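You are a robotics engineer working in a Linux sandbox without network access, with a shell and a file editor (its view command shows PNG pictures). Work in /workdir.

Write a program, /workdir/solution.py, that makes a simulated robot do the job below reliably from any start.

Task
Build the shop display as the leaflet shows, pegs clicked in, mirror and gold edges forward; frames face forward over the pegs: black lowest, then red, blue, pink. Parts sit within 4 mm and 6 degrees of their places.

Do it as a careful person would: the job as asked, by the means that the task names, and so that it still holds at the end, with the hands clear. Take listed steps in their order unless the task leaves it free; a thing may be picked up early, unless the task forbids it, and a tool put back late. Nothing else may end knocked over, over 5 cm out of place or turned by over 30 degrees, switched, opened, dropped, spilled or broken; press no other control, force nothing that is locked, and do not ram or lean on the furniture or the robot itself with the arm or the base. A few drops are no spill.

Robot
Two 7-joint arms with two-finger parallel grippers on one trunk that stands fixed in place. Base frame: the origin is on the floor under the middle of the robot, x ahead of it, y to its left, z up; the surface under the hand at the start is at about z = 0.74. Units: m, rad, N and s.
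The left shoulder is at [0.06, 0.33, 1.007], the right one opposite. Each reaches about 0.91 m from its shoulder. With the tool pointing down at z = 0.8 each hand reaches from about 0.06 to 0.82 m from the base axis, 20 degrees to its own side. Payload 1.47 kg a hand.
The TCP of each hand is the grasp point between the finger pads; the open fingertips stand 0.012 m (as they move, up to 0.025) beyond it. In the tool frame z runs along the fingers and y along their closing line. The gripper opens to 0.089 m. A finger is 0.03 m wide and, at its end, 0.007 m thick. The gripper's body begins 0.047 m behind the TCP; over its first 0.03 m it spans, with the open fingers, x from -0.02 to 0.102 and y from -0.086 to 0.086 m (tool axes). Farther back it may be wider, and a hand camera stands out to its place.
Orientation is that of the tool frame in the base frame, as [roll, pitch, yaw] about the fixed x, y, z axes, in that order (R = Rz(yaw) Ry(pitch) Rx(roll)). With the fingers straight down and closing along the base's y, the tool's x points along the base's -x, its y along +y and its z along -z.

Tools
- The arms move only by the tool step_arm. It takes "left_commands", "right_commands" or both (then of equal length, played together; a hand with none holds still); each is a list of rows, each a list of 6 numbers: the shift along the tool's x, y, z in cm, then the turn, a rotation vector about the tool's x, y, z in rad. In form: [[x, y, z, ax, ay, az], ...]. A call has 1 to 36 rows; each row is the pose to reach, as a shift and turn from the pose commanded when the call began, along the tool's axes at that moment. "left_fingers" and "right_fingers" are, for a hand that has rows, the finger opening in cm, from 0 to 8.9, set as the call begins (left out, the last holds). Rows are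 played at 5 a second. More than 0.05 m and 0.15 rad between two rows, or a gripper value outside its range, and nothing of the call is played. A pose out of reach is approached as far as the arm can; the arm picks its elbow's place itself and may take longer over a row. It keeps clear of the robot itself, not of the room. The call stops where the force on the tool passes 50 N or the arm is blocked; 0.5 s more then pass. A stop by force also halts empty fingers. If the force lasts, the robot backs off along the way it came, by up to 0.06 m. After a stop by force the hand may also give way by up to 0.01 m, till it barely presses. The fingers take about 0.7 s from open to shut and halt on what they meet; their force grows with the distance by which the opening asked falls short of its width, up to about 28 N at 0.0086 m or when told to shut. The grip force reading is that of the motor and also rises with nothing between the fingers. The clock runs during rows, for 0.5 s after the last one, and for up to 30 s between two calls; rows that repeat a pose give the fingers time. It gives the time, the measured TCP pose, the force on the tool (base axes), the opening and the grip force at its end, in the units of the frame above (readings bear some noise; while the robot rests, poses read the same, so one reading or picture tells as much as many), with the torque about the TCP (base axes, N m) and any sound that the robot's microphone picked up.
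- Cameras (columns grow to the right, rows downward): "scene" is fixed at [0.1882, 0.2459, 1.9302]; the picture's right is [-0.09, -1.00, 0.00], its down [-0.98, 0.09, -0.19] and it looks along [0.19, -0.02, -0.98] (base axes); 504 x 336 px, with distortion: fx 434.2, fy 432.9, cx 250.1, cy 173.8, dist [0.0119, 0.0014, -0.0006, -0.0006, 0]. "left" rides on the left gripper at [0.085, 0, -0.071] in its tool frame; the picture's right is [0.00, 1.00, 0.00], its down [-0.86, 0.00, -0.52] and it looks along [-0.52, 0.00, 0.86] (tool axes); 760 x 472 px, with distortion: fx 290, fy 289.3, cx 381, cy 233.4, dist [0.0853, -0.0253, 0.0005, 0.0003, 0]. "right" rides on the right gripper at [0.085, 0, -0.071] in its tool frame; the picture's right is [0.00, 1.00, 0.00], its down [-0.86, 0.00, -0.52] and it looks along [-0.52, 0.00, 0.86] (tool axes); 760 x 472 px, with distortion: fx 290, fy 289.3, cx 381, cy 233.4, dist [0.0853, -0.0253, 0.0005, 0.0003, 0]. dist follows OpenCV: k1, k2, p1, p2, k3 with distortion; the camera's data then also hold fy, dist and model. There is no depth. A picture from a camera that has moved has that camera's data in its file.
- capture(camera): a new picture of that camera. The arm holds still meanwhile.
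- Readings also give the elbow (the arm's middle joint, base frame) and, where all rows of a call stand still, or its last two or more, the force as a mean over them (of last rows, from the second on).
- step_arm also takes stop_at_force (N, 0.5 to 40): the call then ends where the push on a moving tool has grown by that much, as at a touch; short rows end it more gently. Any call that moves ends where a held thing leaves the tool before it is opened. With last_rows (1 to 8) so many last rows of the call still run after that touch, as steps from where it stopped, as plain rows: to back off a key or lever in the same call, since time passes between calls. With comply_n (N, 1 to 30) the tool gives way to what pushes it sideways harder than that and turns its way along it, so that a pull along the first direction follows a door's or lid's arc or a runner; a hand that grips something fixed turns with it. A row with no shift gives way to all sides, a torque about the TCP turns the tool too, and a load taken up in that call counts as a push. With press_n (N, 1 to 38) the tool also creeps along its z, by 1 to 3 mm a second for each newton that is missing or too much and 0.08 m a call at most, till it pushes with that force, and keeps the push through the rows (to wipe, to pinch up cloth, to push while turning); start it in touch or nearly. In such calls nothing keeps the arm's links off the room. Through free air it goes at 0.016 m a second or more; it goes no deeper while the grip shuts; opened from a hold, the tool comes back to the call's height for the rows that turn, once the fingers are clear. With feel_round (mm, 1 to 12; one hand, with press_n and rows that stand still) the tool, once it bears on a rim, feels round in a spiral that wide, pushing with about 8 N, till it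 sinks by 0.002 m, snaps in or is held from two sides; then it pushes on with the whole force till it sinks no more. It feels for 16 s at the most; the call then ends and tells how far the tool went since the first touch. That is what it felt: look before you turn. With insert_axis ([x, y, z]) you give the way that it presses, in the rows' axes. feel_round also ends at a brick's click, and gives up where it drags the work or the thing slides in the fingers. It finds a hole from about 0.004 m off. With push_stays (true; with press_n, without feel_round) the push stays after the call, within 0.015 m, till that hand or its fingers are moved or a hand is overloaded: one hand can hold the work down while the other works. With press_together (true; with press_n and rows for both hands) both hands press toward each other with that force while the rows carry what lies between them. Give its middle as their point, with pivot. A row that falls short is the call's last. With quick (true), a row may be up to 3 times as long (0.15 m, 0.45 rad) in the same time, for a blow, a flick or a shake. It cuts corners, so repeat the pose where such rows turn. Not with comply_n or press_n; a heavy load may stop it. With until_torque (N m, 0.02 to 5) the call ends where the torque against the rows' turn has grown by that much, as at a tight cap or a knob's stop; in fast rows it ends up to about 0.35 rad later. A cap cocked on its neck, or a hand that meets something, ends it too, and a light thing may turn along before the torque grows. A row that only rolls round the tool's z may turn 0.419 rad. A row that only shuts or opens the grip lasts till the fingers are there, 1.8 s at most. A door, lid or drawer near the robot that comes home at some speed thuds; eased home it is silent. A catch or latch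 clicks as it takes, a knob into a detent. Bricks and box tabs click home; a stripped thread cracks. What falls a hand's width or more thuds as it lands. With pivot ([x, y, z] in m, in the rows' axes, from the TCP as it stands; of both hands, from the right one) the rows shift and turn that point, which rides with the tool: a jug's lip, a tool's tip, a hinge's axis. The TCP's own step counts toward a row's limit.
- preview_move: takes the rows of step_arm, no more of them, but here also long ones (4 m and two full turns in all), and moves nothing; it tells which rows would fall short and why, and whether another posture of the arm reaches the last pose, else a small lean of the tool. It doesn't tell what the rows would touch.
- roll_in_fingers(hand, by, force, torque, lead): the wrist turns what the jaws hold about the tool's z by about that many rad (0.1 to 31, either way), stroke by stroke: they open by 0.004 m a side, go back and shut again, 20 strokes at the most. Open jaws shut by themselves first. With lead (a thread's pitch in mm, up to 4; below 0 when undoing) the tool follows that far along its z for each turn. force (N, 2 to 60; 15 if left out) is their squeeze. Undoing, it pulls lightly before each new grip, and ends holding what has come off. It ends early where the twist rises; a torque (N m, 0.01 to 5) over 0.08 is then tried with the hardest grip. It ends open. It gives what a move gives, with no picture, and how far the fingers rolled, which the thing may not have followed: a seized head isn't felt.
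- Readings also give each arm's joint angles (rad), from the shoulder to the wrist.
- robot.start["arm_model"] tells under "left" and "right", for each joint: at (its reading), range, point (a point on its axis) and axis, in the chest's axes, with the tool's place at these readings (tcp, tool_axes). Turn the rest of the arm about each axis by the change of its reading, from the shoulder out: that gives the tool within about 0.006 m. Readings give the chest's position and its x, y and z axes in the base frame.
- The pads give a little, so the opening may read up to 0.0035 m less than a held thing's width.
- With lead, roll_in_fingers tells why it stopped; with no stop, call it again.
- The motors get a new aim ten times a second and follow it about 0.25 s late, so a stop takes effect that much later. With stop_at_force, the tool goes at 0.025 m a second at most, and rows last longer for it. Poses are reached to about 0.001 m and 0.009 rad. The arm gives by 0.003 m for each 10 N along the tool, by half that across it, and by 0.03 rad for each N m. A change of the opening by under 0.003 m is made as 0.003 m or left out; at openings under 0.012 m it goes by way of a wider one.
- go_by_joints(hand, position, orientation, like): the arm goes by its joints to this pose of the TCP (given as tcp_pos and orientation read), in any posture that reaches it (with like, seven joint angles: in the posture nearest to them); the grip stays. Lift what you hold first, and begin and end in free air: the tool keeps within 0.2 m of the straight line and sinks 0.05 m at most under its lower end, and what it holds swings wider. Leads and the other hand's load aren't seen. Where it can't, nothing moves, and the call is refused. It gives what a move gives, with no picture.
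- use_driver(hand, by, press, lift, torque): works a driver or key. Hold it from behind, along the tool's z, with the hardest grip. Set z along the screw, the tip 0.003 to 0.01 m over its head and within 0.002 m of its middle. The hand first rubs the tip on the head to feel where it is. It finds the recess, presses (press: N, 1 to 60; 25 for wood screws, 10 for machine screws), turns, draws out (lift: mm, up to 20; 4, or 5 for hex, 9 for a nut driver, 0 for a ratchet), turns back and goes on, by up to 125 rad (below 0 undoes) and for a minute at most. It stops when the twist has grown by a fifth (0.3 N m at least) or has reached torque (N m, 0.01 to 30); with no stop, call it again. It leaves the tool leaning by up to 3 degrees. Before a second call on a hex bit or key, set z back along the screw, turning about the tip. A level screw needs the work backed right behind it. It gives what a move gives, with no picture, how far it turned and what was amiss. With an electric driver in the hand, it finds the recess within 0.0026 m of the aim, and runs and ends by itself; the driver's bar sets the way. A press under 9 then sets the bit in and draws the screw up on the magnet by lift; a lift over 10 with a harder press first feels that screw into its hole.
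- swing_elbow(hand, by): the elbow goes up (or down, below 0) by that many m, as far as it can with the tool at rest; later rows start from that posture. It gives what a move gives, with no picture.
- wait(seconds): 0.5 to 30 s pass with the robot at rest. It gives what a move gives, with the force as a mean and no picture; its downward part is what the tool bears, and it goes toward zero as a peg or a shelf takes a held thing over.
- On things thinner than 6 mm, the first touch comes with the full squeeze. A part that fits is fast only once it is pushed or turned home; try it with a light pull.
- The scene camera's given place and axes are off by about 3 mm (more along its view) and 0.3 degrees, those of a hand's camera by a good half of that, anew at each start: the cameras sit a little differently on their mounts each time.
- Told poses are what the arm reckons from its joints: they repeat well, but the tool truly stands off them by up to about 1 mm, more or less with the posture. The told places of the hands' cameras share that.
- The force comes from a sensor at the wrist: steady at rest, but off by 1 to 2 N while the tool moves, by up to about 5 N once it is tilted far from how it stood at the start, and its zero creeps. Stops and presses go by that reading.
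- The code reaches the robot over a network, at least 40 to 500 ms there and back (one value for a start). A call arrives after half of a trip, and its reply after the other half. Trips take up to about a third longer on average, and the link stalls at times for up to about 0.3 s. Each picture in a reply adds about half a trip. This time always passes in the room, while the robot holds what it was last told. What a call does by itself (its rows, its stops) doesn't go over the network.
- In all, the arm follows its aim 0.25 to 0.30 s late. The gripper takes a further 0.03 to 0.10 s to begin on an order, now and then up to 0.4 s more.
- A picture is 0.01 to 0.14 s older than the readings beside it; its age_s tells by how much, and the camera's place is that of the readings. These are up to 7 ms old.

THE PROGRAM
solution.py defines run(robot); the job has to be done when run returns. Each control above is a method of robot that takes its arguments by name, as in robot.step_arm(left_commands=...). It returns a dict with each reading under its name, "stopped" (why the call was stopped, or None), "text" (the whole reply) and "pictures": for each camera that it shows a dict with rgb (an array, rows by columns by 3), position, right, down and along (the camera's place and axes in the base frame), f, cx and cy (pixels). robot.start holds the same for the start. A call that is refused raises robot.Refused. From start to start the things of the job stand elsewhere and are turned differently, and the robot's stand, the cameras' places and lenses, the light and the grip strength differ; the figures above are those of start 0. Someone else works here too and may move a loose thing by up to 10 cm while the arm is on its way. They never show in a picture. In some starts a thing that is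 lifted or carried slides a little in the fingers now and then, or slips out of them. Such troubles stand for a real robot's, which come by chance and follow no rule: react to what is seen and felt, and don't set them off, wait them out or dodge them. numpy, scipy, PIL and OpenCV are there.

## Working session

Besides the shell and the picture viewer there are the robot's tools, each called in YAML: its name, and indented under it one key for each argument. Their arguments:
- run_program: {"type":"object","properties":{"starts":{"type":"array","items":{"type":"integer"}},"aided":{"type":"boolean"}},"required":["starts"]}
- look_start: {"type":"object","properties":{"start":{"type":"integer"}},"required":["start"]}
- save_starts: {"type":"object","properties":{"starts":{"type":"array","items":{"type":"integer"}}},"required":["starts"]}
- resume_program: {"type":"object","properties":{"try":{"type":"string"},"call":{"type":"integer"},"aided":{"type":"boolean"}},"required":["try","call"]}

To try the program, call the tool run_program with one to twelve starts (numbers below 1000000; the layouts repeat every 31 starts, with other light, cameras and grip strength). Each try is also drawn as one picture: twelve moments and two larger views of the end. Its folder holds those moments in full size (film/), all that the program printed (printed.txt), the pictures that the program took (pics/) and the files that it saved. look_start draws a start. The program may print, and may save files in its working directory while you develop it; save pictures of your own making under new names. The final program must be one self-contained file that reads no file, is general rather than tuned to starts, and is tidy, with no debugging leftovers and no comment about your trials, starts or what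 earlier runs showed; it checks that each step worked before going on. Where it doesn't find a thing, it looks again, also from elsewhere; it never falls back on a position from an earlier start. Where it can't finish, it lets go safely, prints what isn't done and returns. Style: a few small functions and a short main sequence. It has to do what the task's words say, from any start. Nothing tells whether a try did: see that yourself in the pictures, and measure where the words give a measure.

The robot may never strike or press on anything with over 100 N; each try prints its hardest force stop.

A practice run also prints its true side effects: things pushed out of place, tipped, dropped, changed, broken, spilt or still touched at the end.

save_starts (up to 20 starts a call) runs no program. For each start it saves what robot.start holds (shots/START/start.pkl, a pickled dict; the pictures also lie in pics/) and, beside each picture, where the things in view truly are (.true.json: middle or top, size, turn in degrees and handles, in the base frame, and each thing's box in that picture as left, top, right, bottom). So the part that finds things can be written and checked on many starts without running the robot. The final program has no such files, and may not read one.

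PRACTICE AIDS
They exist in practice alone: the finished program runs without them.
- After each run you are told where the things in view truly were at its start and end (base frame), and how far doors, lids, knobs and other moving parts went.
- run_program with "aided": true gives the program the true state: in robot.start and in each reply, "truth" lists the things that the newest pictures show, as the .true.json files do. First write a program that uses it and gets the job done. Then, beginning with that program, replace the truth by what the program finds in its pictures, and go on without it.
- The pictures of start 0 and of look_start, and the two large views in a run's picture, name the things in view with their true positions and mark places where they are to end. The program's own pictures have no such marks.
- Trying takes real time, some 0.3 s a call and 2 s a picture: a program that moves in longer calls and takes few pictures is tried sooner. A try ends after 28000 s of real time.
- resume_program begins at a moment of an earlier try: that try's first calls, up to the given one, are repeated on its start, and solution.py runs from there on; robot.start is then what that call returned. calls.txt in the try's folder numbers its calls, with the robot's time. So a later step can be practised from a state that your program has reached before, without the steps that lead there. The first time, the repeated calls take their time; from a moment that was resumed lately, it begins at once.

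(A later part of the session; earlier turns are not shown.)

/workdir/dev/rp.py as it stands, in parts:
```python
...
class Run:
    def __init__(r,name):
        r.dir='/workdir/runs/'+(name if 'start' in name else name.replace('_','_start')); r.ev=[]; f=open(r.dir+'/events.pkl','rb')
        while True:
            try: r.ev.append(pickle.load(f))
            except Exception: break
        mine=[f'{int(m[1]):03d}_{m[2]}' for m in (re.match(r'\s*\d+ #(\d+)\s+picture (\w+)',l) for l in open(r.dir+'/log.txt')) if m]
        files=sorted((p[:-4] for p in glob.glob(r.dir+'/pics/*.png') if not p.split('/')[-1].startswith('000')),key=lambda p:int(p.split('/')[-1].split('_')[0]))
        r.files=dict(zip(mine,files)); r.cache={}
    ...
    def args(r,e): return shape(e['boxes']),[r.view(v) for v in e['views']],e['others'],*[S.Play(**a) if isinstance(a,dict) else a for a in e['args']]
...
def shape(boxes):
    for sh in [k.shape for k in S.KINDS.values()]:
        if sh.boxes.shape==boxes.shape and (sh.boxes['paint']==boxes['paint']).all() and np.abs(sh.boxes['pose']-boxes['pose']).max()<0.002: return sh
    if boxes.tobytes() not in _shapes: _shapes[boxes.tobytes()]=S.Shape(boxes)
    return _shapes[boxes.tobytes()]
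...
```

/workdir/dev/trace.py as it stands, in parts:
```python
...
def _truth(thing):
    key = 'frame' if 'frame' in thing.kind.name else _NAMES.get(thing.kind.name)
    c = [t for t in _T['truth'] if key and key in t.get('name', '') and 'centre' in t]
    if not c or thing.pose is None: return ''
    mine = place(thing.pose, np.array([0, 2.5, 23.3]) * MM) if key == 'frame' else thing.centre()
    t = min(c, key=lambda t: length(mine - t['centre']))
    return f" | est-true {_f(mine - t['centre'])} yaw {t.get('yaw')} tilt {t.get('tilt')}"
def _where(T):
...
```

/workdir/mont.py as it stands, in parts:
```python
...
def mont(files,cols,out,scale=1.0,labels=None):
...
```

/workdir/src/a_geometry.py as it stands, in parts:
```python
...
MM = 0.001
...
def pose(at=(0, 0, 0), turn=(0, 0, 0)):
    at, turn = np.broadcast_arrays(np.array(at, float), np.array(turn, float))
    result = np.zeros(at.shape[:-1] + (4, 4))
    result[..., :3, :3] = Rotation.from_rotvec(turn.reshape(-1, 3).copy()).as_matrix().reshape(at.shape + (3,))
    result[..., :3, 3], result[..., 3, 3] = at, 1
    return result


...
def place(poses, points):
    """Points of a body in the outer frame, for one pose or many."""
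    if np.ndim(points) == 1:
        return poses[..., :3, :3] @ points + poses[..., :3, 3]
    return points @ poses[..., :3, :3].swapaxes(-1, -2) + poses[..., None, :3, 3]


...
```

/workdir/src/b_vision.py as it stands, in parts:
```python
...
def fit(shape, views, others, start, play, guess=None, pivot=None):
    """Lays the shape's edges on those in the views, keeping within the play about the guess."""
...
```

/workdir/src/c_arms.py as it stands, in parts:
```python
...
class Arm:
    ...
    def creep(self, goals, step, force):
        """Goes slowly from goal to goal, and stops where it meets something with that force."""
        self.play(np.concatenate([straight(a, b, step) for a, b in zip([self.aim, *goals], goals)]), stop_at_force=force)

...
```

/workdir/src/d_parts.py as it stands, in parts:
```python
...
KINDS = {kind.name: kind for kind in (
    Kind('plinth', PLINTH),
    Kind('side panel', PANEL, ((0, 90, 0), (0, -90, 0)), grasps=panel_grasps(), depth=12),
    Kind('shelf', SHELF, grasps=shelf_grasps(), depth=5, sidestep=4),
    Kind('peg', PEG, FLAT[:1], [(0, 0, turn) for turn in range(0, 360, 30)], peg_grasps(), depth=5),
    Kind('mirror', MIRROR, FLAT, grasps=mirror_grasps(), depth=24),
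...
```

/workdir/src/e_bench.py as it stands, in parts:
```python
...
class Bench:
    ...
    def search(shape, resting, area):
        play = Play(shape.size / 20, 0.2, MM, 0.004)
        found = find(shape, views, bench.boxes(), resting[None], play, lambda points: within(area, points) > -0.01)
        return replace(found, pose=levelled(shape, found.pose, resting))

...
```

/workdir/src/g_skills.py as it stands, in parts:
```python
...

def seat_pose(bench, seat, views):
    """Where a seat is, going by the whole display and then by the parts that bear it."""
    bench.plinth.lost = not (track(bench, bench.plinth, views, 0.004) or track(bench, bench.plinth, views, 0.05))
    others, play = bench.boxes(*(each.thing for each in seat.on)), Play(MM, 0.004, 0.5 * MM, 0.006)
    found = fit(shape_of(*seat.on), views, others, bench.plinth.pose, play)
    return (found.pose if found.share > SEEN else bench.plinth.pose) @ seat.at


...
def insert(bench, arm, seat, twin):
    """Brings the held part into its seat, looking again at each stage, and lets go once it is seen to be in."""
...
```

```bash
cd /workdir && cat > dev/lg.py <<'E'
import sys,re
# lg.py RUN from to : compact log
run=sys.argv[1]; a=int(sys.argv[2]) if len(sys.argv)>2 else 0; b=int(sys.argv[3]) if len(sys.argv)>3 else 10**9; deep=int(sys.argv[4]) if len(sys.argv)>4 else 99
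out=[]
for l in open('/workdir/runs/'+run.replace('_','_start')+'/log.txt'):
    m=re.match(r'\s*(\d+) #(\d+)\s*?( *)(\S.*)',l[:].rstrip())
    if not m: out.append(l.rstrip()); continue
    t,c=int(m[1]),int(m[2]); s=m[4]; depth=len(l[12:])-len(l[12:].lstrip())
    if not a<=c<=b or depth>deep and 'TROUBLE' not in s: continue
    if s.startswith(('picture','seat_pose')): continue
    s=re.sub(r' cpu 0\.\d','',s); s=re.sub(r' q\(.*\)','',s); s=re.sub(r'; the commanded pose.*','',s); s=re.sub(r'stopped in row (\d+) \(\w+ hand\):',r'STOP\1',s)
    s=s.replace('the force on the tool changed by as much as was asked','touch').replace('stop_at_force','saf').replace('refit share ','').replace('(0 0 0) yaw 0.0 tilt 0.0','').replace('est-true','e-t').replace('-0.0','0').replace('0.0 ','0 ')
    if out and (s.startswith('=') or m[4].startswith('refit') and re.search(r'\btrack',out[-1]) and 'moved' not in out[-1] or m[4].startswith('step') and re.match(r'\S+ +(move|close_on|let_go|feel_down)',out[-1])): out[-1]+=' '+s
    else: out.append(f'{c}'+' '*(1+depth)+s)
print('\n'.join(out))
E
python dev/lg.py 015_9 17 60 | cut -c1-210
```

```text
17   step l n=10  -> (420 249.7 1099.7) F(0 0.1 -0.3) w88.7 
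18  fit share 0.61 of 312 moved (2.4 -1.7 0.7) (0 -0.1 0.1)
18  fit share 0.61 of 312 moved (0 0 0) (0 0 0.0)
18 survey
18  find share 0.80 of 646
18  find share 0.77 of 639
18  find share 0.75 of 1316
18  find share 0.80 of 1235
18  find share 0.75 of 68
18  find share 0.41 of 159
18  find share 0.52 of 212
18  find share 0.41 of 159
18  find share 0.53 of 212
18  find share 0.41 of 160
18  find share 0.78 of 210
18  find share 0.53 of 1724
18  find share 0.63 of 897
18  find share 0.63 of 1884
18  find share 0.55 of 978
18  find share 0.56 of 970
18  find share 0.50 of 960
18  find share 0.42 of 910
18  find share 0.40 of 914
18    plinth (503 212 740) yaw -89.8 tilt 0.0
18    mirror rack (528 36 740) yaw -2.1 tilt 0.0
18    mirror (528 36 744) yaw -2.1 tilt 0.0
18    name plate (525 -36 746) yaw -2.1 tilt 0.0
18    panel rack (588 400 740) yaw -89.7 tilt 0.0
18    side panel (588 424 744) yaw -89.7 tilt 0.0
18    side panel (588 376 744) yaw -89.7 tilt 0.0
18    rails (484 580 740) yaw -85.0 tilt 0.0
18    shelf (368 570 752) yaw -85.0 tilt 0.0
18    shelf (445 577 752) yaw -85.0 tilt 0.0
18    shelf (523 583 752) yaw -85.0 tilt 0.0
18    shelf (601 590 752) yaw -85.0 tilt 0.0
18    leaflet (771 539 740) yaw -79.9 tilt 0.0
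18    dish (341 391 740) yaw -121.8 tilt 0.0
18    carton (901 -327 740) yaw 87.9 tilt 0.0
18    header (752 -85 740) yaw -125.0 tilt 0.0
18    black frame (540 -190 740) yaw -72.7 tilt 0.0
18    red frame (363 -162 740) yaw -125.7 tilt 0.0
18    blue frame (650 -190 740) yaw -117.1 tilt 0.0
18    pink frame (438 -170 740) yaw -85.6 tilt 0.0
18    peg (764 180 746) yaw 156.3 tilt 90.0
18    peg (314 85 746) yaw -161.1 tilt 90.0
18    peg (332 159 746) yaw 40.3 tilt 90.0
18    peg (325 239 746) yaw 29.2 tilt 90.0
18 prepare
18  choose_site = 
18  make_room
18 bring seat side panel (78 9 8)
18  best_plan side panel@(588 424 819) = plan 0.3 left grasp at(0 20 78) z(0.00 0.37 -0.93) x(0.00 0.93 0.37) w5
18  take_hold side panel@(588 424 819) left grasp at(0 20 78) z(0.00 0.37 -0.93) x(0.00 0.93 0.37) w5
18   move left (603 424 878) yaw 0.3 tilt 158.0 0.017 step l n=13 fingers=1.7 -> (602.4 424.2 877.9) F(-0.1 0 0.0) w16.7 
20   track side panel@(588 424 819) 0.70 of 88 moved (-0.8 0.8 -1.5) (0 0 0.1) = 1 (587 425 742) yaw -89.5 tilt 0 | e-t (-0.2 0.7 -1.5) yaw 0 tilt 0
20   track side panel@(588 376 819) 0.72 of 84 moved (-0.7 0.8 -1.2) (0 0 0) = 1 (587 377 743) yaw -89.7 tilt 0 | e-t (0.2 0.7 -1.2) yaw 0 tilt 0
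21   step l n=11 saf=6 -> (602.2 424.4 827.0) F(0.3 -0.1 0.3) w16.7
22   track side panel@(587 425 817) 0.72 of 42 moved (0.3 -0.6 1.4) (0 0 0.1) = 1 (587 424 744) yaw -89.4 tilt 0 | e-t (0.1 0.1 -0.1) yaw 0 tilt 0
22   close_on left side panel@(587 424 819) step l n=2 fingers=0 -> (602.0 424.3 826.7) F(0.4 0 0.0) w4.9 step l n=6  -> (602.4 424.5 866.6) F(0.1 0 -1.3) w4.9
24  insert left seat side panel (78 9 8) 
24   move left (527 134 869) yaw 0.2 tilt 158.0 step l n=20  -> (527.4 134.5 868.6) F(0 -0.1 -1.2) w4.9 
26   track_held left 0.79 of 24 moved (-0.5 -0.2 0.0) (-0.2 0.6 0.2) = 1 (511 134 786) yaw -89.8 tilt 0.9 | e-t (0 0.3 -1.1) yaw 0 tilt 0
26    track plinth@(503 212 750) 0.004 0.74 of 49 moved (-0.4 0.4 -2.9) (0 0 0.0) = 1 (503 213 737) yaw -89.8 tilt 0 | e-t (0.8 -0.3 -2.9) yaw -90 tilt 0
26    fit share 0.76 of 49 moved (0.1 0 -0.3) (0.3 -0.1 0) = (512 135 744) yaw -89.8 tilt 0.3
27   step l n=5 saf=5 -> (527.4 134.0 844.4) F(0 0.1 -1.4) w4.9
28   track_held left 0.76 of 24 moved (-0.2 0 0) (-0.1 0.4 0) = 1 (511 134 761) yaw -89.8 tilt 0.5 | e-t (-0.1 -0.1 -0.5) yaw 0 tilt 1
28    track plinth@(503 213 747) 0.004 0.70 of 47 moved (0.1 -0.4 -2.5) (0 0 0.1) = 1 (503 212 738) yaw -89.7 tilt 0 | e-t (0.9 -0.7 -2.4) yaw -90 tilt 0
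28    fit share 0.77 of 45 moved (0.2 -0.1 -0.4) (0.7 0 0.1) = (513 134 744) yaw -89.6 tilt 0.7
29   step l n=11 saf=4 -> (528.6 133.6 840.0) F(0.1 0.1 -1.1) w4.9 STOP7 touch
29   feel_down left 12 step l n=5 press_n=12 feel_round=3 -> (525.2 130.4 830.0) F(0 0.6 0.3) w4.9 STOP5 it sank and bears again, or is held from two sides
31   track_held left 0.76 of 24 moved (-0.1 0 0.3) (-0.2 0.2 0) = 1 (508 133 748) yaw -90 tilt 2.2 | e-t (-0.5 -0.5 -0.5) yaw 0 tilt 2
31    track plinth@(503 212 748) 0.004 0.71 of 44 moved (-0.9 -1.3 -2.4) (0 0 -0.3) = 1 (502 211 738) yaw -90 tilt 0 | e-t (1.0 0 -2.4) yaw -90 tilt 0
31    fit share 0.75 of 44 moved (0.2 -0.3 -0.4) (0.8 0.1 0.2) = (511 133 744) yaw -89.8 tilt 0.8
31   misfit 1.31 (1.1 -2.2 3.4) (-1.2 1.0 -0.2)
32   step l n=7  -> (525.2 131.0 868.3) F(0 -0.1 -1.3) w4.9 
32   move left (527 131 865) yaw -0.4 tilt 156.9 step l n=3  -> (527.4 131.5 864.7) F(0.2 0 -1.2) w4.9
34   track_held left 0.59 of 56 moved (-9.8 0.4 -12.8) (0 7.3 0) = 1 (492 133 770) yaw -90.2 tilt 7.7 | e-t (-10 0.9 -12.8) yaw 0 tilt 2
34    track plinth@(502 211 748) 0.004 0.74 of 48 moved (0.4 0 -2.4) (0 0 -0.1) = 1 (502 211 738) yaw -90.1 tilt 0 | e-t (1.4 0 -2.3) yaw -90 tilt 0
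34    fit share 0.75 of 48 moved (0 0 -0.2) (0.2 -0.1 0.0) = (511 133 745) yaw -90.1 tilt 0.2
35   step l n=1  -> (527.3 131.3 864.7) F(0.1 0 -1.2) w4.9
35   move left (533 132 882) yaw -0.4 tilt 149.4 step l n=5  -> (534.1 132.8 881.6) F(0.2 0.2 -1.3) w4.9
37   track_held left 0.56 of 57 moved (-1.2 0 -4.5) (0.4 4.1 0.2) = 1 (505 133 779) yaw -90.2 tilt 4.2 | e-t (-9.6 0 -18.6) yaw 0 tilt 9
37    track plinth@(502 211 748) 0.004 0.74 of 44 moved (-0.1 -0.2 -2.4) (0 0 -0.1) = 1 (502 211 738) yaw -90.1 tilt 0 | e-t (1.3 -0.2 -2.3) yaw -90 tilt 0
37    fit share 0.76 of 44 moved (0.1 -0.1 -0.3) (0.5 0.1 0.1) = (511 133 745) yaw -90 tilt 0.5
38   step l n=7 saf=5 -> (533.7 131.8 866.6) F(0 0.1 -1.2) w4.9
39   track_held left 0.50 of 61 moved (4.0 0.2 -1.1) (-0.3 13.1 -0.2) = 1 (499 132 763) yaw -90.2 tilt 13.5 | e-t (-4.0 0 -20.2) yaw 0 tilt 12
39    track plinth@(502 211 748) 0.004 0.75 of 41 moved (-0.2 0 -2.1) (0 0 0.1) = 1 (502 211 738) yaw -90 tilt 0 | e-t (1.1 -0.2 -2.1) yaw -90 tilt 0
39    fit share 0.78 of 41 moved (0.1 -0.1 -0.2) (0.5 0.1 0.1) = (511 133 745) yaw -89.9 tilt 0.5
40   step l n=3  -> (533.1 131.9 881.1) F(0.1 0.3 -1.6) w4.9
40   move left (522 131 892) yaw -0.6 tilt 132.4 step l n=6  -> (522.1 131.4 892.3) F(0.2 0.4 -1.7) w4.9
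42   track_held left 0.40 of 55 moved (-0.1 -0.2 -0.2) (-0.1 0.2 0) = 1 (511 132 783) yaw -90.1 tilt 0.7 | e-t (-0.3 0.6 -21.8) yaw 0 tilt 26
42    track plinth@(502 211 748) 0.004 0.77 of 36 moved (-0.4 -0.3 -2.0) (0 0 -0.1) = 1 (502 210 738) yaw -90.1 tilt 0 | e-t (0.7 -0.5 -2.0) yaw -90 tilt 0
42    fit share 0.79 of 36 moved (0.2 0 -0.2) (0.3 0.2 0.1) = (511 132 745) yaw -90 tilt 0.3
43   step l n=5 saf=5 -> (521.9 132.0 874.4) F(0 0.2 -1.6) w4.9 STOP5 touch
44   track_held left 0.42 of 66 moved (0.6 -0.1 0.7) (-0.1 1.7 0) = 1 (509 133 766) yaw -90.1 tilt 2.3 | e-t (1.1 0.2 -22.1) yaw 0 tilt 25
44    track plinth@(502 210 748) 0.004 0.76 of 37 moved (0.2 0.5 -2.7) (0 0 0.0) = 1 (502 211 737) yaw -90.1 tilt 0 | e-t (0.9 0 -2.6) yaw -90 tilt 0
44    fit share 0.77 of 37 moved (0.2 -0.1 -0.2) (0.3 0.1 0.1) = (511 133 745) yaw -90 tilt 0.3
45   step l n=14 saf=4 -> (522.0 132.5 874.7) F(0.4 0.4 -1.3) w4.9 STOP3 touch
45   feel_down left 12 step l n=5 press_n=12 feel_round=3 -> (529.3 132.5 833.4) F(0 0.5 0.4) w4.9 STOP5 it sank and bears again, or is held from two sides
47   track_held left 0.36 of 73 moved (1.3 0.4 -3.1) (0.3 0.5 0.1) = 1 (504 133 724) yaw -90.3 tilt 9.6 | e-t (-3.2 0.8 -30.8) yaw 0 tilt 3
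47    track plinth@(502 211 747) 0.004 0.71 of 35 moved (-0.1 0.1 -2.6) (0 0 0) = 1 (502 211 737) yaw -90.1 tilt 0 | e-t (0.9 0.1 -2.5) yaw -90 tilt 0
47    fit share 0.74 of 35 moved (0 -0.2 -0.1) (0.4 0.1 0.1) = (511 133 745) yaw -90 tilt 0.4
47   misfit 7.00 (-0.3 5.8 -21.6) (-9.5 -0.2 -0.4)
48   step l n=10  -> (529.4 133.3 891.5) F(-0.2 0.2 -1.6) w4.9 
48   move left (518 132 895) yaw -0.5 tilt 130.1 step l n=5  -> (518.0 132.2 895.1) F(-0.1 0.5 -1.6) w4.9
50   track_held left 0.51 of 109 moved (11.8 0 -14.3) (0.1 -11.5 0.2) = 1 (538 133 770) yaw -89.6 tilt 11.3 | e-t (14.2 0.6 -45.0) yaw 0 tilt 13
50    track plinth@(502 211 747) 0.004 0.77 of 40 moved (0.5 -0.8 -1.7) (0 0 0.1) = 1 (502 210 738) yaw -90 tilt 0 | e-t (1.4 -0.7 -1.6) yaw -90 tilt 0
50    fit share 0.79 of 39 moved (0.2 0 -0.1) (0.2 0.2 0.1) = (512 132 746) yaw -89.9 tilt 0.3
51   step l n=1  -> (518.0 132.3 894.9) F(0 0.5 -1.6) w4.9
51   move left (517 132 910) yaw -0.3 tilt 141.7 step l n=6  -> (517.0 132.0 909.9) F(0 0.3 -1.6) w4.9
53   track_held left 0.65 of 97 moved (0.7 0.1 0.2) (-0.2 -9.9 -0.2) = 1 (525 132 785) yaw -90.3 tilt 9.7 | e-t (5.7 0 -47.0) yaw 0 tilt 1
53    track plinth@(502 210 748) 0.004 0.78 of 43 moved (-0.2 0.5 -1.9) (0 0 -0.2) = 1 (502 211 738) yaw -90.2 tilt 0 | e-t (1.2 -0.3 -1.8) yaw -90 tilt 0
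53    fit share 0.80 of 43 moved (0.2 -0.1 -0.2) (0.4 0.2 0.1) = (511 133 745) yaw -90.1 tilt 0.5
54   step l n=12 saf=5 -> (525.2 131.7 886.5) F(-0.2 -0.1 -0.9) w4.9
55   track_held left 0.48 of 96 moved (4.7 -0.2 2.5) (-0.4 5.4 -0.1) = 1 (510 132 765) yaw -90.1 tilt 5.5 | e-t (2.9 1.1 -44.4) yaw 0 tilt 9
55    track plinth@(502 211 748) 0.004 0.77 of 47 moved (0.5 0.2 -2.3) (0 0 0.2) = 1 (503 211 738) yaw -90 tilt 0 | e-t (1.6 -0.1 -2.3) yaw -90 tilt 0
55    fit share 0.78 of 47 moved (0 0 -0.2) (0.2 -0.2 0) = (512 133 745) yaw -90 tilt 0.3
56   step l n=4  -> (524.5 131.4 909.8) F(-0.1 -0.1 -1.3) w4.9
56   TROUBLE the side panel does not go into its place
56 empty_hands
56  put_down left (587 424 744) yaw -89.4 tilt 0.0
56   move left (591 424 901) yaw 0.3 tilt 146.0 step l n=24  -> (590.6 424.5 900.8) F(-0.1 0.2 -1.5) w4.9 
58   track_held left 0.58 of 100 moved (-0.4 -0.1 2.2) (0.1 -1.1 0.1) = 1 (588 425 781) yaw -89.5 tilt 1.1 | e-t (5.4 1.6 -42.4) yaw 1.0 tilt 3
59   step l n=7 saf=3 -> (592.6 424.3 871.8) F(0 0.1 -1.4) w4.9
60   step l n=5 saf=3 -> (592.3 424.4 863.0) F(-0.1 0.2 -1.2) w4.9
60   let_go left
```

```bash
cd /workdir && cat > /tmp/t.py <<'E'
import sys; sys.path.insert(0,'/workdir/dev'); from rp import *
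r=Run('015_9'); ims=[]
for c in (26,34):
    E=r.at(c,'refit'); sh,vs,others,starts,*_=r.args(E[0]); v=vs[0]
    ims.append(ov(v,[(sh,E[0]['result']['pose']),(r.args(E[1])[0],E[1]['result']['pose'])],None,3,False)[:1200,500:1450])
mont(ims,2,'view/a.png')
E
python /tmp/t.py
```

```text
(no output)
```

View /workdir/view/a.png

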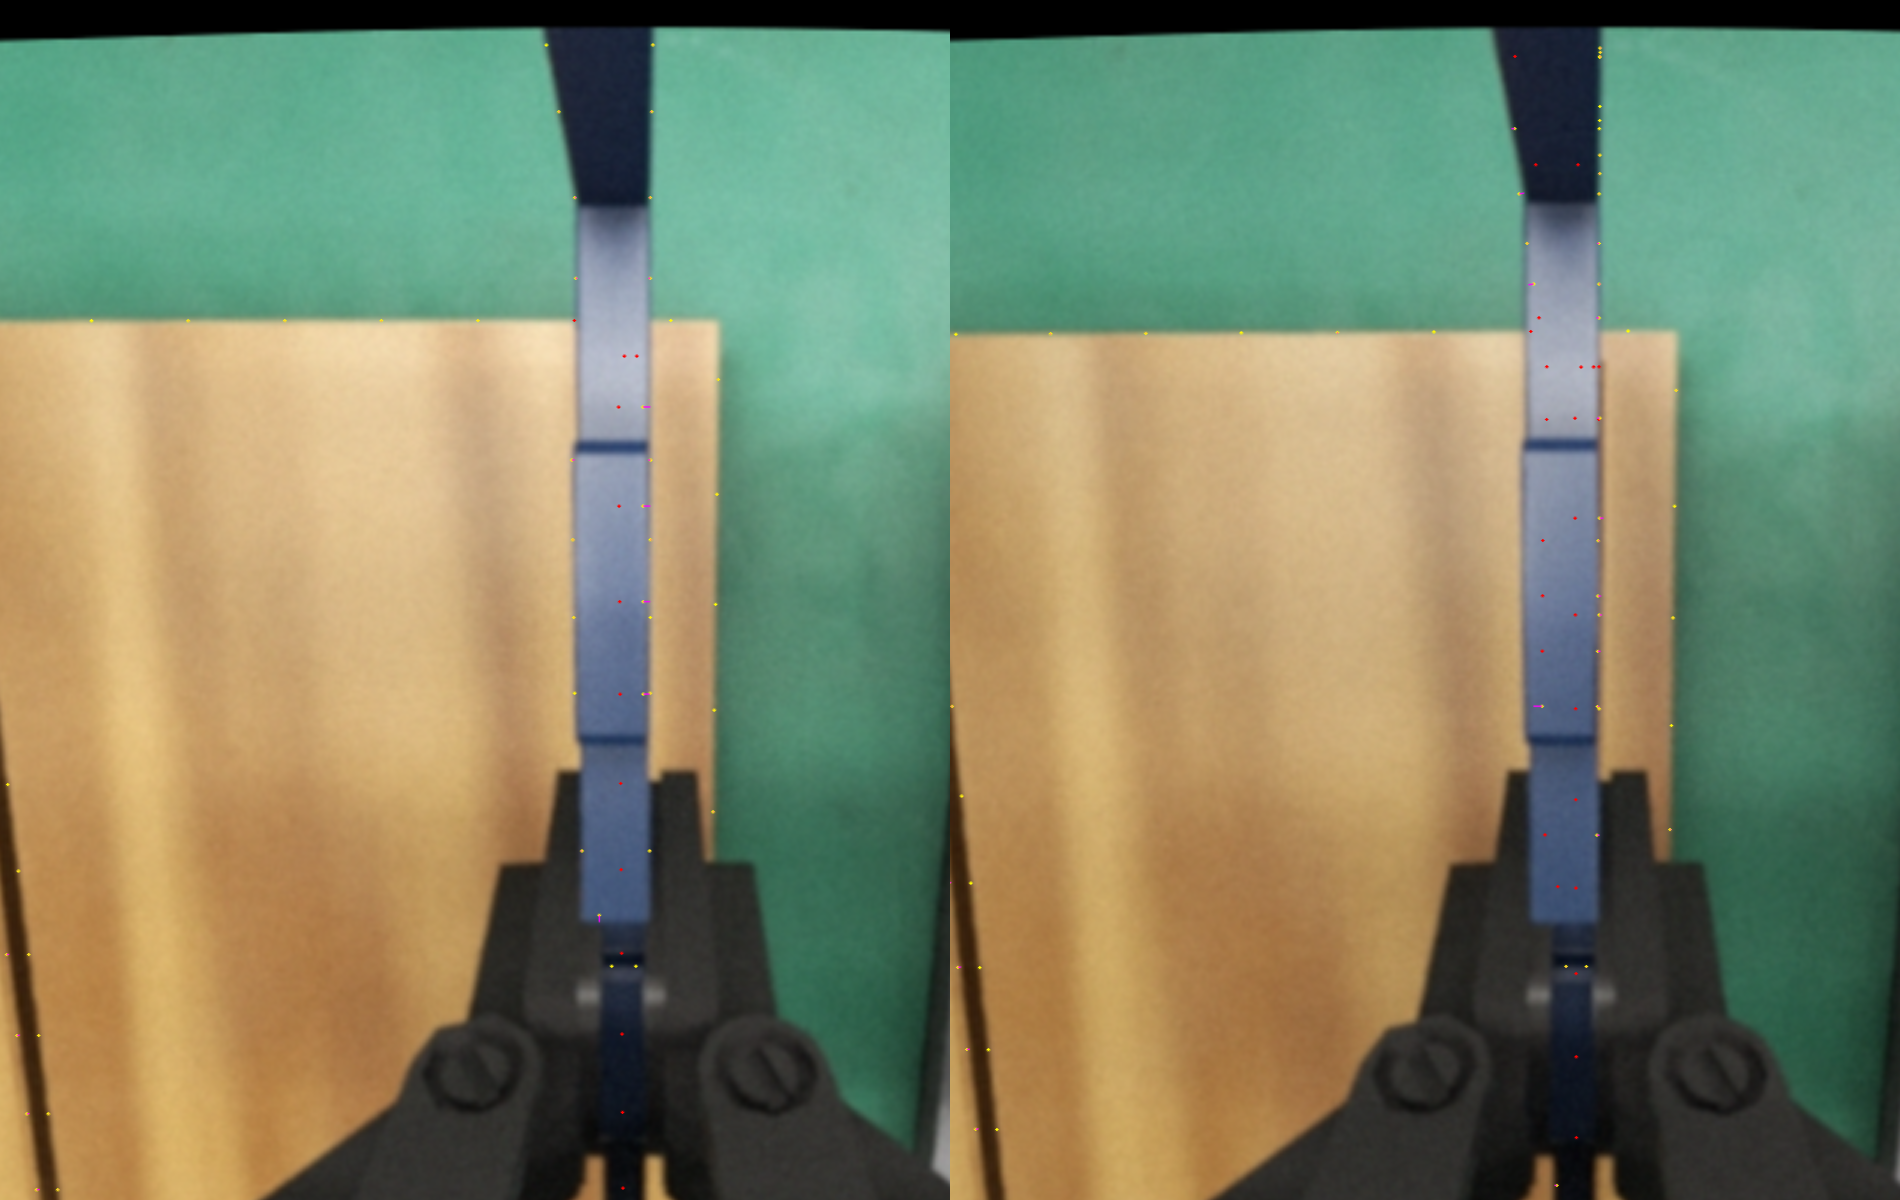

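```bash
cd /workdir && cat > dev/ev.py <<'E'
import sys; sys.path.insert(0,'/workdir/dev'); from rp import *
KEY={'plinth':'plinth','side panel':'side panel','shelf':'shelf','peg':'peg','mirror':'mirror panel','header':'header','name plate':'name plate'}
def contexts(r):
    "for each vision event: the function it was called from and the log line of that"
    out=[]; stack={}
    for l in open(r.dir+'/log.txt'):
        if l[7:8]!='#': continue
        s=l[12:]; d=len(s)-len(s.lstrip()); s=s.strip(); stack[d]=s
        if re.match(r'(re)?fit |find ',s) and 'share' in s: out.append([stack.get(k,'') for k in range(d)])
    return out
def events(names):
    for n in names:
        r=Run(n); E=[e for e in r.ev if e['kind']!='state']
        for e,c in zip(E,contexts(r)):
            e['ctx']=c; e['from']=c[-1].split()[0]; e['run']=r; e['id']=f"{n}#{e['call']}"; yield e
            if len(r.cache)>12: r.cache.clear()
def kind_of(e):
    sh=shape(e['boxes'])
    for k in S.KINDS.values():
        if k.shape is sh: return k
    return S.KINDS['plinth'] if e['boxes']['paint'][0]=='wood' else None
def truth_of(e,kind,T):
    key='frame' if 'frame' in kind.name else KEY[kind.name]; c=S.place(T,np.array([0,2.5,23.3])*1e-3 if key=='frame' else kind.shape.centre)
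    C=[t for t in e['truth'] if key in t['name'] and 'holder' not in t['name'] and 'centre' in t]
    if not C: return None,None
    t=min(C,key=lambda t:np.linalg.norm(c-t['centre'])); return t,(c-t['centre'])*1000
def stats(label,D):
    D=np.array(D); print(f'{label:28s} n={len(D):3d} mean',D.mean(0),'sd',D.std(0),'p90',np.percentile(abs(D),90,axis=0),'max',abs(D).max(0))
E
cat > /tmp/t.py <<'E'
import sys; sys.path.insert(0,'/workdir/dev'); from ev import *
from collections import defaultdict
box,Shape=S.box,S.Shape; MM=1e-3
def plinth(sink,w=2.8):
    top=20-sink
    rim=[box('wood',(s*98-3*(s>0),s*98+3*(s<0)),128,(top,20)) for s in(-1,1)]+[box('wood',98,(s*128-3*(s>0),s*128+3*(s<0)),(top,20)) for s in(-1,1)] if sink else []
    return Shape(box('wood',98,128,(0,top)),*rim,box('shade',50.3,(-118.3,-113.7),(top,top+.1)),*(box('shade',(x-w,x+w),(-102.3,120.3),(top,top+.1)) for x in(-78,78)))
V={'now':(S.PLINTH,1),'noslots':(Shape(box('wood',98,128,(0,20))),1),'sunk1.2':(plinth(1.2),1),'sunk2':(plinth(2),1),'now stiff':(S.PLINTH,0.15),'sunk stiff':(plinth(1.2),0.15),'noslots stiff':(Shape(box('wood',98,128,(0,20))),0.15)}
D=defaultdict(list)
for e in events([f'015_{s}' for s in (0,1,4,6,9,11,15,26)]):
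    if e['from']=='track' and len(e['boxes'])==4 and e['boxes']['paint'][0]=='wood':
        sh,vs,others,starts,play,roam=e['run'].args(e); k=S.KINDS['plinth']
        if truth_of(e,k,starts[0])[0] is None: continue
        for n,(shp,lift) in V.items():
            f=S.fit(shp,vs,others,starts[0],S.replace(play,lift=lift*MM)); t,d=truth_of(e,k,f.pose)
            side=np.sign((vs[0].camera[:3,3]-f.pose[:3,3])[1])
            D[n].append(np.r_[d[0],d[1]*side,d[2],f.share]); D[n+' '+e['id'].split('#')[0]].append(D[n][-1])
for n in V: stats(n,D[n])
for n in D:
    if n.startswith(('now 0','sunk stiff 0')): stats(n,D[n])
E
OMP_NUM_THREADS=1 python /tmp/t.py
```

```text
now                          n= 78 mean [ 0.44  0.3  -2.32  0.74] sd [0.93 0.48 0.52 0.03] p90 [1.62 0.85 2.87 0.78] max [3.51 1.18 3.1  0.8 ]
noslots                      n= 78 mean [ 0.16  0.15 -1.26  0.82] sd [0.59 0.49 0.41 0.03] p90 [0.99 0.77 1.76 0.85] max [1.97 1.02 1.93 0.86]
sunk1.2                      n= 78 mean [ 0.22  0.15 -1.4   0.74] sd [0.6  0.47 0.45 0.06] p90 [1.1  0.76 1.89 0.81] max [1.72 1.   2.09 0.89]
sunk2                        n= 78 mean [ 0.16  0.04 -1.07  0.71] sd [0.54 0.47 0.43 0.04] p90 [1.   0.74 1.56 0.74] max [1.3  0.95 1.74 0.78]
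now stiff                    n= 78 mean [-0.22  1.94 -0.05  0.68] sd [0.59 0.91 0.12 0.04] p90 [1.02 2.88 0.26 0.72] max [1.72 3.34 0.31 0.76]
sunk stiff                   n= 78 mean [-0.16  1.14 -0.12  0.7 ] sd [0.56 0.81 0.1  0.05] p90 [0.9  2.12 0.27 0.77] max [1.77 2.58 0.44 0.82]
noslots stiff                n= 78 mean [-0.16  0.99 -0.15  0.75] sd [0.51 0.86 0.11 0.05] p90 [0.86 2.03 0.31 0.81] max [1.34 2.61 0.37 0.84]
now 015_0                    n=  4 mean [ 0.    0.36 -1.88  0.74] sd [0.19 0.14 0.22 0.03] p90 [0.25 0.5  2.09 0.76] max [0.26 0.53 2.12 0.76]
sunk stiff 015_0             n=  4 mean [-0.39  0.59 -0.32  0.72] sd [0.11 0.11 0.07 0.01] p90 [0.48 0.69 0.4  0.74] max [0.49 0.69 0.44 0.74]
now 015_1                    n=  7 mean [-0.07 -0.05 -2.66  0.76] sd [0.33 0.23 0.28 0.03] p90 [0.49 0.36 2.98 0.79] max [0.57 0.38 3.04 0.79]
sunk stiff 015_1             n=  7 mean [-0.83  1.09 -0.06  0.7 ] sd [0.37 0.41 0.05 0.03] p90 [1.21 1.51 0.11 0.73] max [1.33 1.67 0.13 0.74]
now 015_4                    n=  5 mean [-1.77  0.34 -1.07  0.7 ] sd [1.52 0.37 0.2  0.05] p90 [3.12 0.78 1.29 0.76] max [3.51 0.8  1.39 0.79]
sunk stiff 015_4             n=  5 mean [-0.27  0.2  -0.11  0.65] sd [0.96 0.38 0.04 0.09] p90 [1.5  0.62 0.16 0.75] max [1.77 0.68 0.19 0.81]
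now 015_6                    n= 13 mean [ 0.87  0.81 -2.72  0.75] sd [0.29 0.2  0.24 0.02] p90 [1.16 1.08 2.9  0.77] max [1.44 1.18 3.1  0.77]
sunk stiff 015_6             n= 13 mean [-0.04  2.   -0.06  0.68] sd [0.23 0.32 0.05 0.04] p90 [0.36 2.42 0.1  0.75] max [0.48 2.58 0.12 0.77]
now 015_9                    n= 16 mean [ 1.41  0.05 -2.05  0.74] sd [0.58 0.41 0.49 0.03] p90 [2.4  0.67 2.56 0.77] max [2.46 0.75 2.87 0.78]
sunk stiff 015_9             n= 16 mean [ 0.48  0.67 -0.14  0.71] sd [0.38 0.79 0.09 0.07] p90 [0.9  1.44 0.24 0.81] max [1.12 1.66 0.36 0.82]
now 015_11                   n=  7 mean [ 0.13 -0.56 -2.28  0.72] sd [0.12 0.1  0.18 0.03] p90 [0.25 0.65 2.45 0.75] max [0.26 0.68 2.47 0.76]
sunk stiff 015_11            n=  7 mean [-0.41  0.16 -0.16  0.7 ] sd [0.13 0.27 0.1  0.04] p90 [0.56 0.49 0.28 0.74] max [0.62 0.51 0.29 0.79]
now 015_15                   n=  4 mean [ 0.88  0.07 -2.04  0.76] sd [0.08 0.09 0.07 0.03] p90 [0.97 0.15 2.1  0.79] max [1.02 0.16 2.11 0.79]
sunk stiff 015_15            n=  4 mean [ 0.5   0.53 -0.26  0.75] sd [0.09 0.18 0.04 0.04] p90 [0.6  0.68 0.3  0.79] max [0.63 0.7  0.32 0.81]
now 015_26                   n= 22 mean [ 0.25  0.57 -2.62  0.74] sd [0.3  0.23 0.16 0.03] p90 [0.74 0.86 2.8  0.79] max [0.95 0.91 2.85 0.8 ]
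sunk stiff 015_26            n= 22 mean [-0.45  1.73 -0.1   0.69] sd [0.28 0.29 0.07 0.04] p90 [0.75 2.13 0.2  0.72] max [0.91 2.21 0.25 0.82]
```

```bash
cd /workdir && cat > /tmp/t.py <<'E'
import sys; sys.path.insert(0,'/workdir/dev'); from ev import *
from collections import defaultdict
D=defaultdict(list)
for e in events([f'015_{s}' for s in (0,1,4,6,9,11,15,26)]):
    k=kind_of(e)
    if k is None or e['kind']!='refit': continue
    T=e['result']['pose']; t,d=truth_of(e,k,T)
    if t is None or np.linalg.norm(d)>8: continue
    dist=np.linalg.norm(e['views'][0][1][:3,3]-S.place(T,k.shape.centre))
    D[(k.name+str(len(e['boxes']) if k.name=='plinth' else ''),e['from'],'near' if dist<0.15 else 'far')].append(np.r_[d,dist*1000,e['result']['matched']/(e['result']['expected']+4)])
for n in sorted(D): stats(' '.join(n),D[n])
E
OMP_NUM_THREADS=1 python /tmp/t.py | cut -c1-150; grep -h "^ *[0-9]* #[0-9]* *fit share" runs/015_start*/log.txt | grep -v "(0.0 -*0.0 -*0.0)" | awk '$2~/#(9|10|17|18|19)$/' | cut -c1-100 | head -40
```

```text
peg track far                n=  2 mean [ -0.55  -0.52  -3.36 176.75   0.63] sd [0.67 2.39 0.45 1.3  0.01] p90 [  1.11   2.81   3.72 177.8    0.64] ma
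peg track near               n=  1 mean [  0.14   2.29  -2.76 134.88   0.53] sd [0. 0. 0. 0. 0.] p90 [  0.14   2.29   2.76 134.88   0.53] max [  0.14 
peg track_held near          n=  1 mean [  0.83   2.75  -1.81 133.42   0.37] sd [0. 0. 0. 0. 0.] p90 [  0.83   2.75   1.81 133.42   0.37] max [  0.83 
plinth15 track far           n= 42 mean [  0.43  -0.07  -0.95 267.92   0.77] sd [ 0.98  0.5   0.34 39.38  0.05] p90 [  1.58   0.73   1.44 318.03   0.8
plinth26 track far           n= 17 mean [  0.25  -0.26  -1.26 188.09   0.6 ] sd [ 0.25  0.51  0.2  22.15  0.08] p90 [  0.61   0.87   1.45 208.12   0.7
plinth31 track far           n= 17 mean [  0.2   -0.45  -1.02 197.79   0.59] sd [ 0.37  0.37  0.29 31.56  0.05] p90 [  0.73   0.9    1.33 218.4    0.6
plinth36 track far           n= 17 mean [  0.08  -0.3   -1.01 227.99   0.67] sd [ 0.4   0.58  0.33 32.82  0.07] p90 [  0.61   0.8    1.37 261.74   0.7
plinth4 track far            n= 76 mean [  0.54  -0.27  -2.36 231.54   0.74] sd [ 0.75  0.49  0.48 25.65  0.03] p90 [  1.42   0.86   2.87 258.05   0.7
plinth4 track near           n=  2 mean [ -3.03   0.38  -1.05 143.29   0.68] sd [0.48 0.42 0.08 3.7  0.02] p90 [  3.41   0.72   1.12 146.25   0.7 ] ma
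plinth41 track far           n= 11 mean [ -0.24  -0.52  -0.79 246.32   0.65] sd [ 0.48  0.46  0.63 16.74  0.06] p90 [  0.88   1.17   1.21 265.25   0.7
red frame track far          n=  1 mean [  1.09   0.45   0.33 157.3    0.53] sd [0. 0. 0. 0. 0.] p90 [  1.09   0.45   0.33 157.3    0.53] max [  1.09 
shelf sits_right far         n= 15 mean [  0.31  -0.1   -1.82 173.56   0.63] sd [ 0.51  0.54  1.71 30.99  0.04] p90 [  0.99   0.81   4.44 224.64   0.6
shelf sits_right near        n=  1 mean [  0.17  -1.08  -0.14 149.85   0.58] sd [0. 0. 0. 0. 0.] p90 [  0.17   1.08   0.14 149.85   0.58] max [  0.17 
shelf track far              n= 29 mean [ -0.15  -0.43  -0.49 167.58   0.66] sd [ 0.51  0.59  0.45 11.23  0.03] p90 [  0.71   0.88   0.93 179.29   0.6
shelf track near             n= 15 mean [ -0.25  -0.38  -0.51 119.33   0.65] sd [0.41 0.45 0.31 4.32 0.02] p90 [  0.65   0.79   0.83 123.07   0.67] ma
shelf track_held near        n= 45 mean [  0.27  -0.28  -2.05 120.17   0.58] sd [0.5  0.57 1.18 5.25 0.05] p90 [  0.93   0.97   3.47 124.25   0.64] ma
side panel sits_right far    n= 11 mean [ -0.29   0.13  -1.59 190.48   0.72] sd [ 0.63  0.44  1.06 38.54  0.05] p90 [  1.15   0.7    2.49 267.53   0.7
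side panel sits_right near   n=  2 mean [  1.41   0.59  -0.43 117.89   0.81] sd [ 0.02  0.16  0.88 12.44  0.04] p90 [  1.43   0.71   1.22 127.84   0.8
side panel track far         n= 26 mean [  0.3    0.18  -1.09 180.73   0.71] sd [ 1.28  0.5   1.16 20.06  0.06] p90 [  1.62   0.92   1.76 200.48   0.7
side panel track near        n= 21 mean [  0.74   0.37  -0.59 121.96   0.72] sd [1.07 0.63 0.97 9.94 0.08] p90 [  1.5    0.74   1.69 127.95   0.8 ] ma
side panel track_held far    n= 11 mean [  0.54  -0.06  -0.39 227.33   0.48] sd [1.04 0.35 0.99 0.85 0.06] p90 [  1.76   0.68   1.27 228.08   0.55] ma
side panel track_held near   n= 68 mean [ -0.22   0.09  -0.54 123.25   0.77] sd [0.63 0.44 0.66 8.66 0.05] p90 [  1.13   0.77   1.18 129.23   0.82] ma
    19 #9    fit share 0.61 of 304 moved (2.8 -1.7 -1.1) (-0.0 -0.0 0.0) cpu 0.0
    20 #9    fit share 0.68 of 252 moved (-1.3 -0.4 -2.2) (-0.1 -0.1 0.0) cpu 0.0
    39 #18   fit share 0.59 of 324 moved (-1.1 -0.4 1.3) (0.0 -0.1 -0.0) cpu 0.0
    19 #9    fit share 0.70 of 264 moved (-0.0 0.0 0.0) (-0.0 0.0 -0.0) cpu 0.0
    38 #18   fit share 0.61 of 300 moved (-0.4 -1.3 1.2) (-0.1 -0.1 0.1) cpu 0.0
    38 #18   fit share 0.61 of 300 moved (-0.0 0.0 -0.0) (-0.0 0.0 0.0) cpu 0.0
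    20 #9    fit share 0.68 of 288 moved (0.9 1.1 -3.2) (0.0 -0.1 -0.1) cpu 0.0
    20 #9    fit share 0.68 of 288 moved (-0.0 -0.0 0.0) (-0.0 -0.0 -0.0) cpu 0.0
    41 #18   fit share 0.62 of 344 moved (-1.8 -0.1 4.0) (-0.0 -0.1 0.0) cpu 0.0
    19 #9    fit share 0.73 of 236 moved (0.5 -0.1 -2.1) (-0.2 0.0 0.1) cpu 0.0
    41 #18   fit share 0.65 of 300 moved (0.2 -1.4 0.7) (0.0 -0.1 0.0) cpu 0.0
    41 #18   fit share 0.65 of 300 moved (-0.0 -0.0 0.0) (-0.0 -0.0 0.0) cpu 0.0
    21 #9    fit share 0.60 of 332 moved (1.8 -0.8 1.5) (0.3 0.1 -0.1) cpu 0.0
    42 #18   fit share 0.67 of 280 moved (0.7 1.2 -1.2) (-0.0 -0.0 -0.1) cpu 0.0
    19 #9    fit share 0.75 of 264 moved (2.6 0.2 -5.4) (-0.1 0.1 0.1) cpu 0.0
    39 #18   fit share 0.72 of 288 moved (-0.2 -1.0 0.6) (-0.0 0.0 0.1) cpu 0.0
    39 #18   fit share 0.72 of 288 moved (-0.0 -0.0 0.0) (-0.0 -0.0 0.0) cpu 0.0
    22 #9    fit share 0.61 of 344 moved (-0.2 -0.0 4.0) (0.1 -0.1 -0.1) cpu 0.0
    22 #9    fit share 0.61 of 344 moved (-0.0 -0.0 -0.0) (-0.0 -0.0 -0.0) cpu 0.0
    45 #18   fit share 0.61 of 312 moved (2.4 -1.7 0.7) (0.0 -0.1 0.1) cpu 0.0
```

```bash
cd /workdir && cat > /tmp/t2.py <<'E'
import sys; sys.path.insert(0,'/workdir/dev'); from rp import *
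r=Run('015_26'); ims=[]
E=[e for e in r.ev if e['kind']=='refit' and len(e['boxes'])==4]
e=E[0]; sh,vs,others,starts,*_=r.args(e); v=vs[0]
T=S.pose([0.563,0.25,0.74],[0,0,-np.pi/2]); print(v.camera[:3,3])
im=ov(v,[(sh,T)],others,2,False)
cv2.imwrite('view/a.png',im)
E
python /tmp/t2.py
```

```text
[0.64 0.17 0.97]
```

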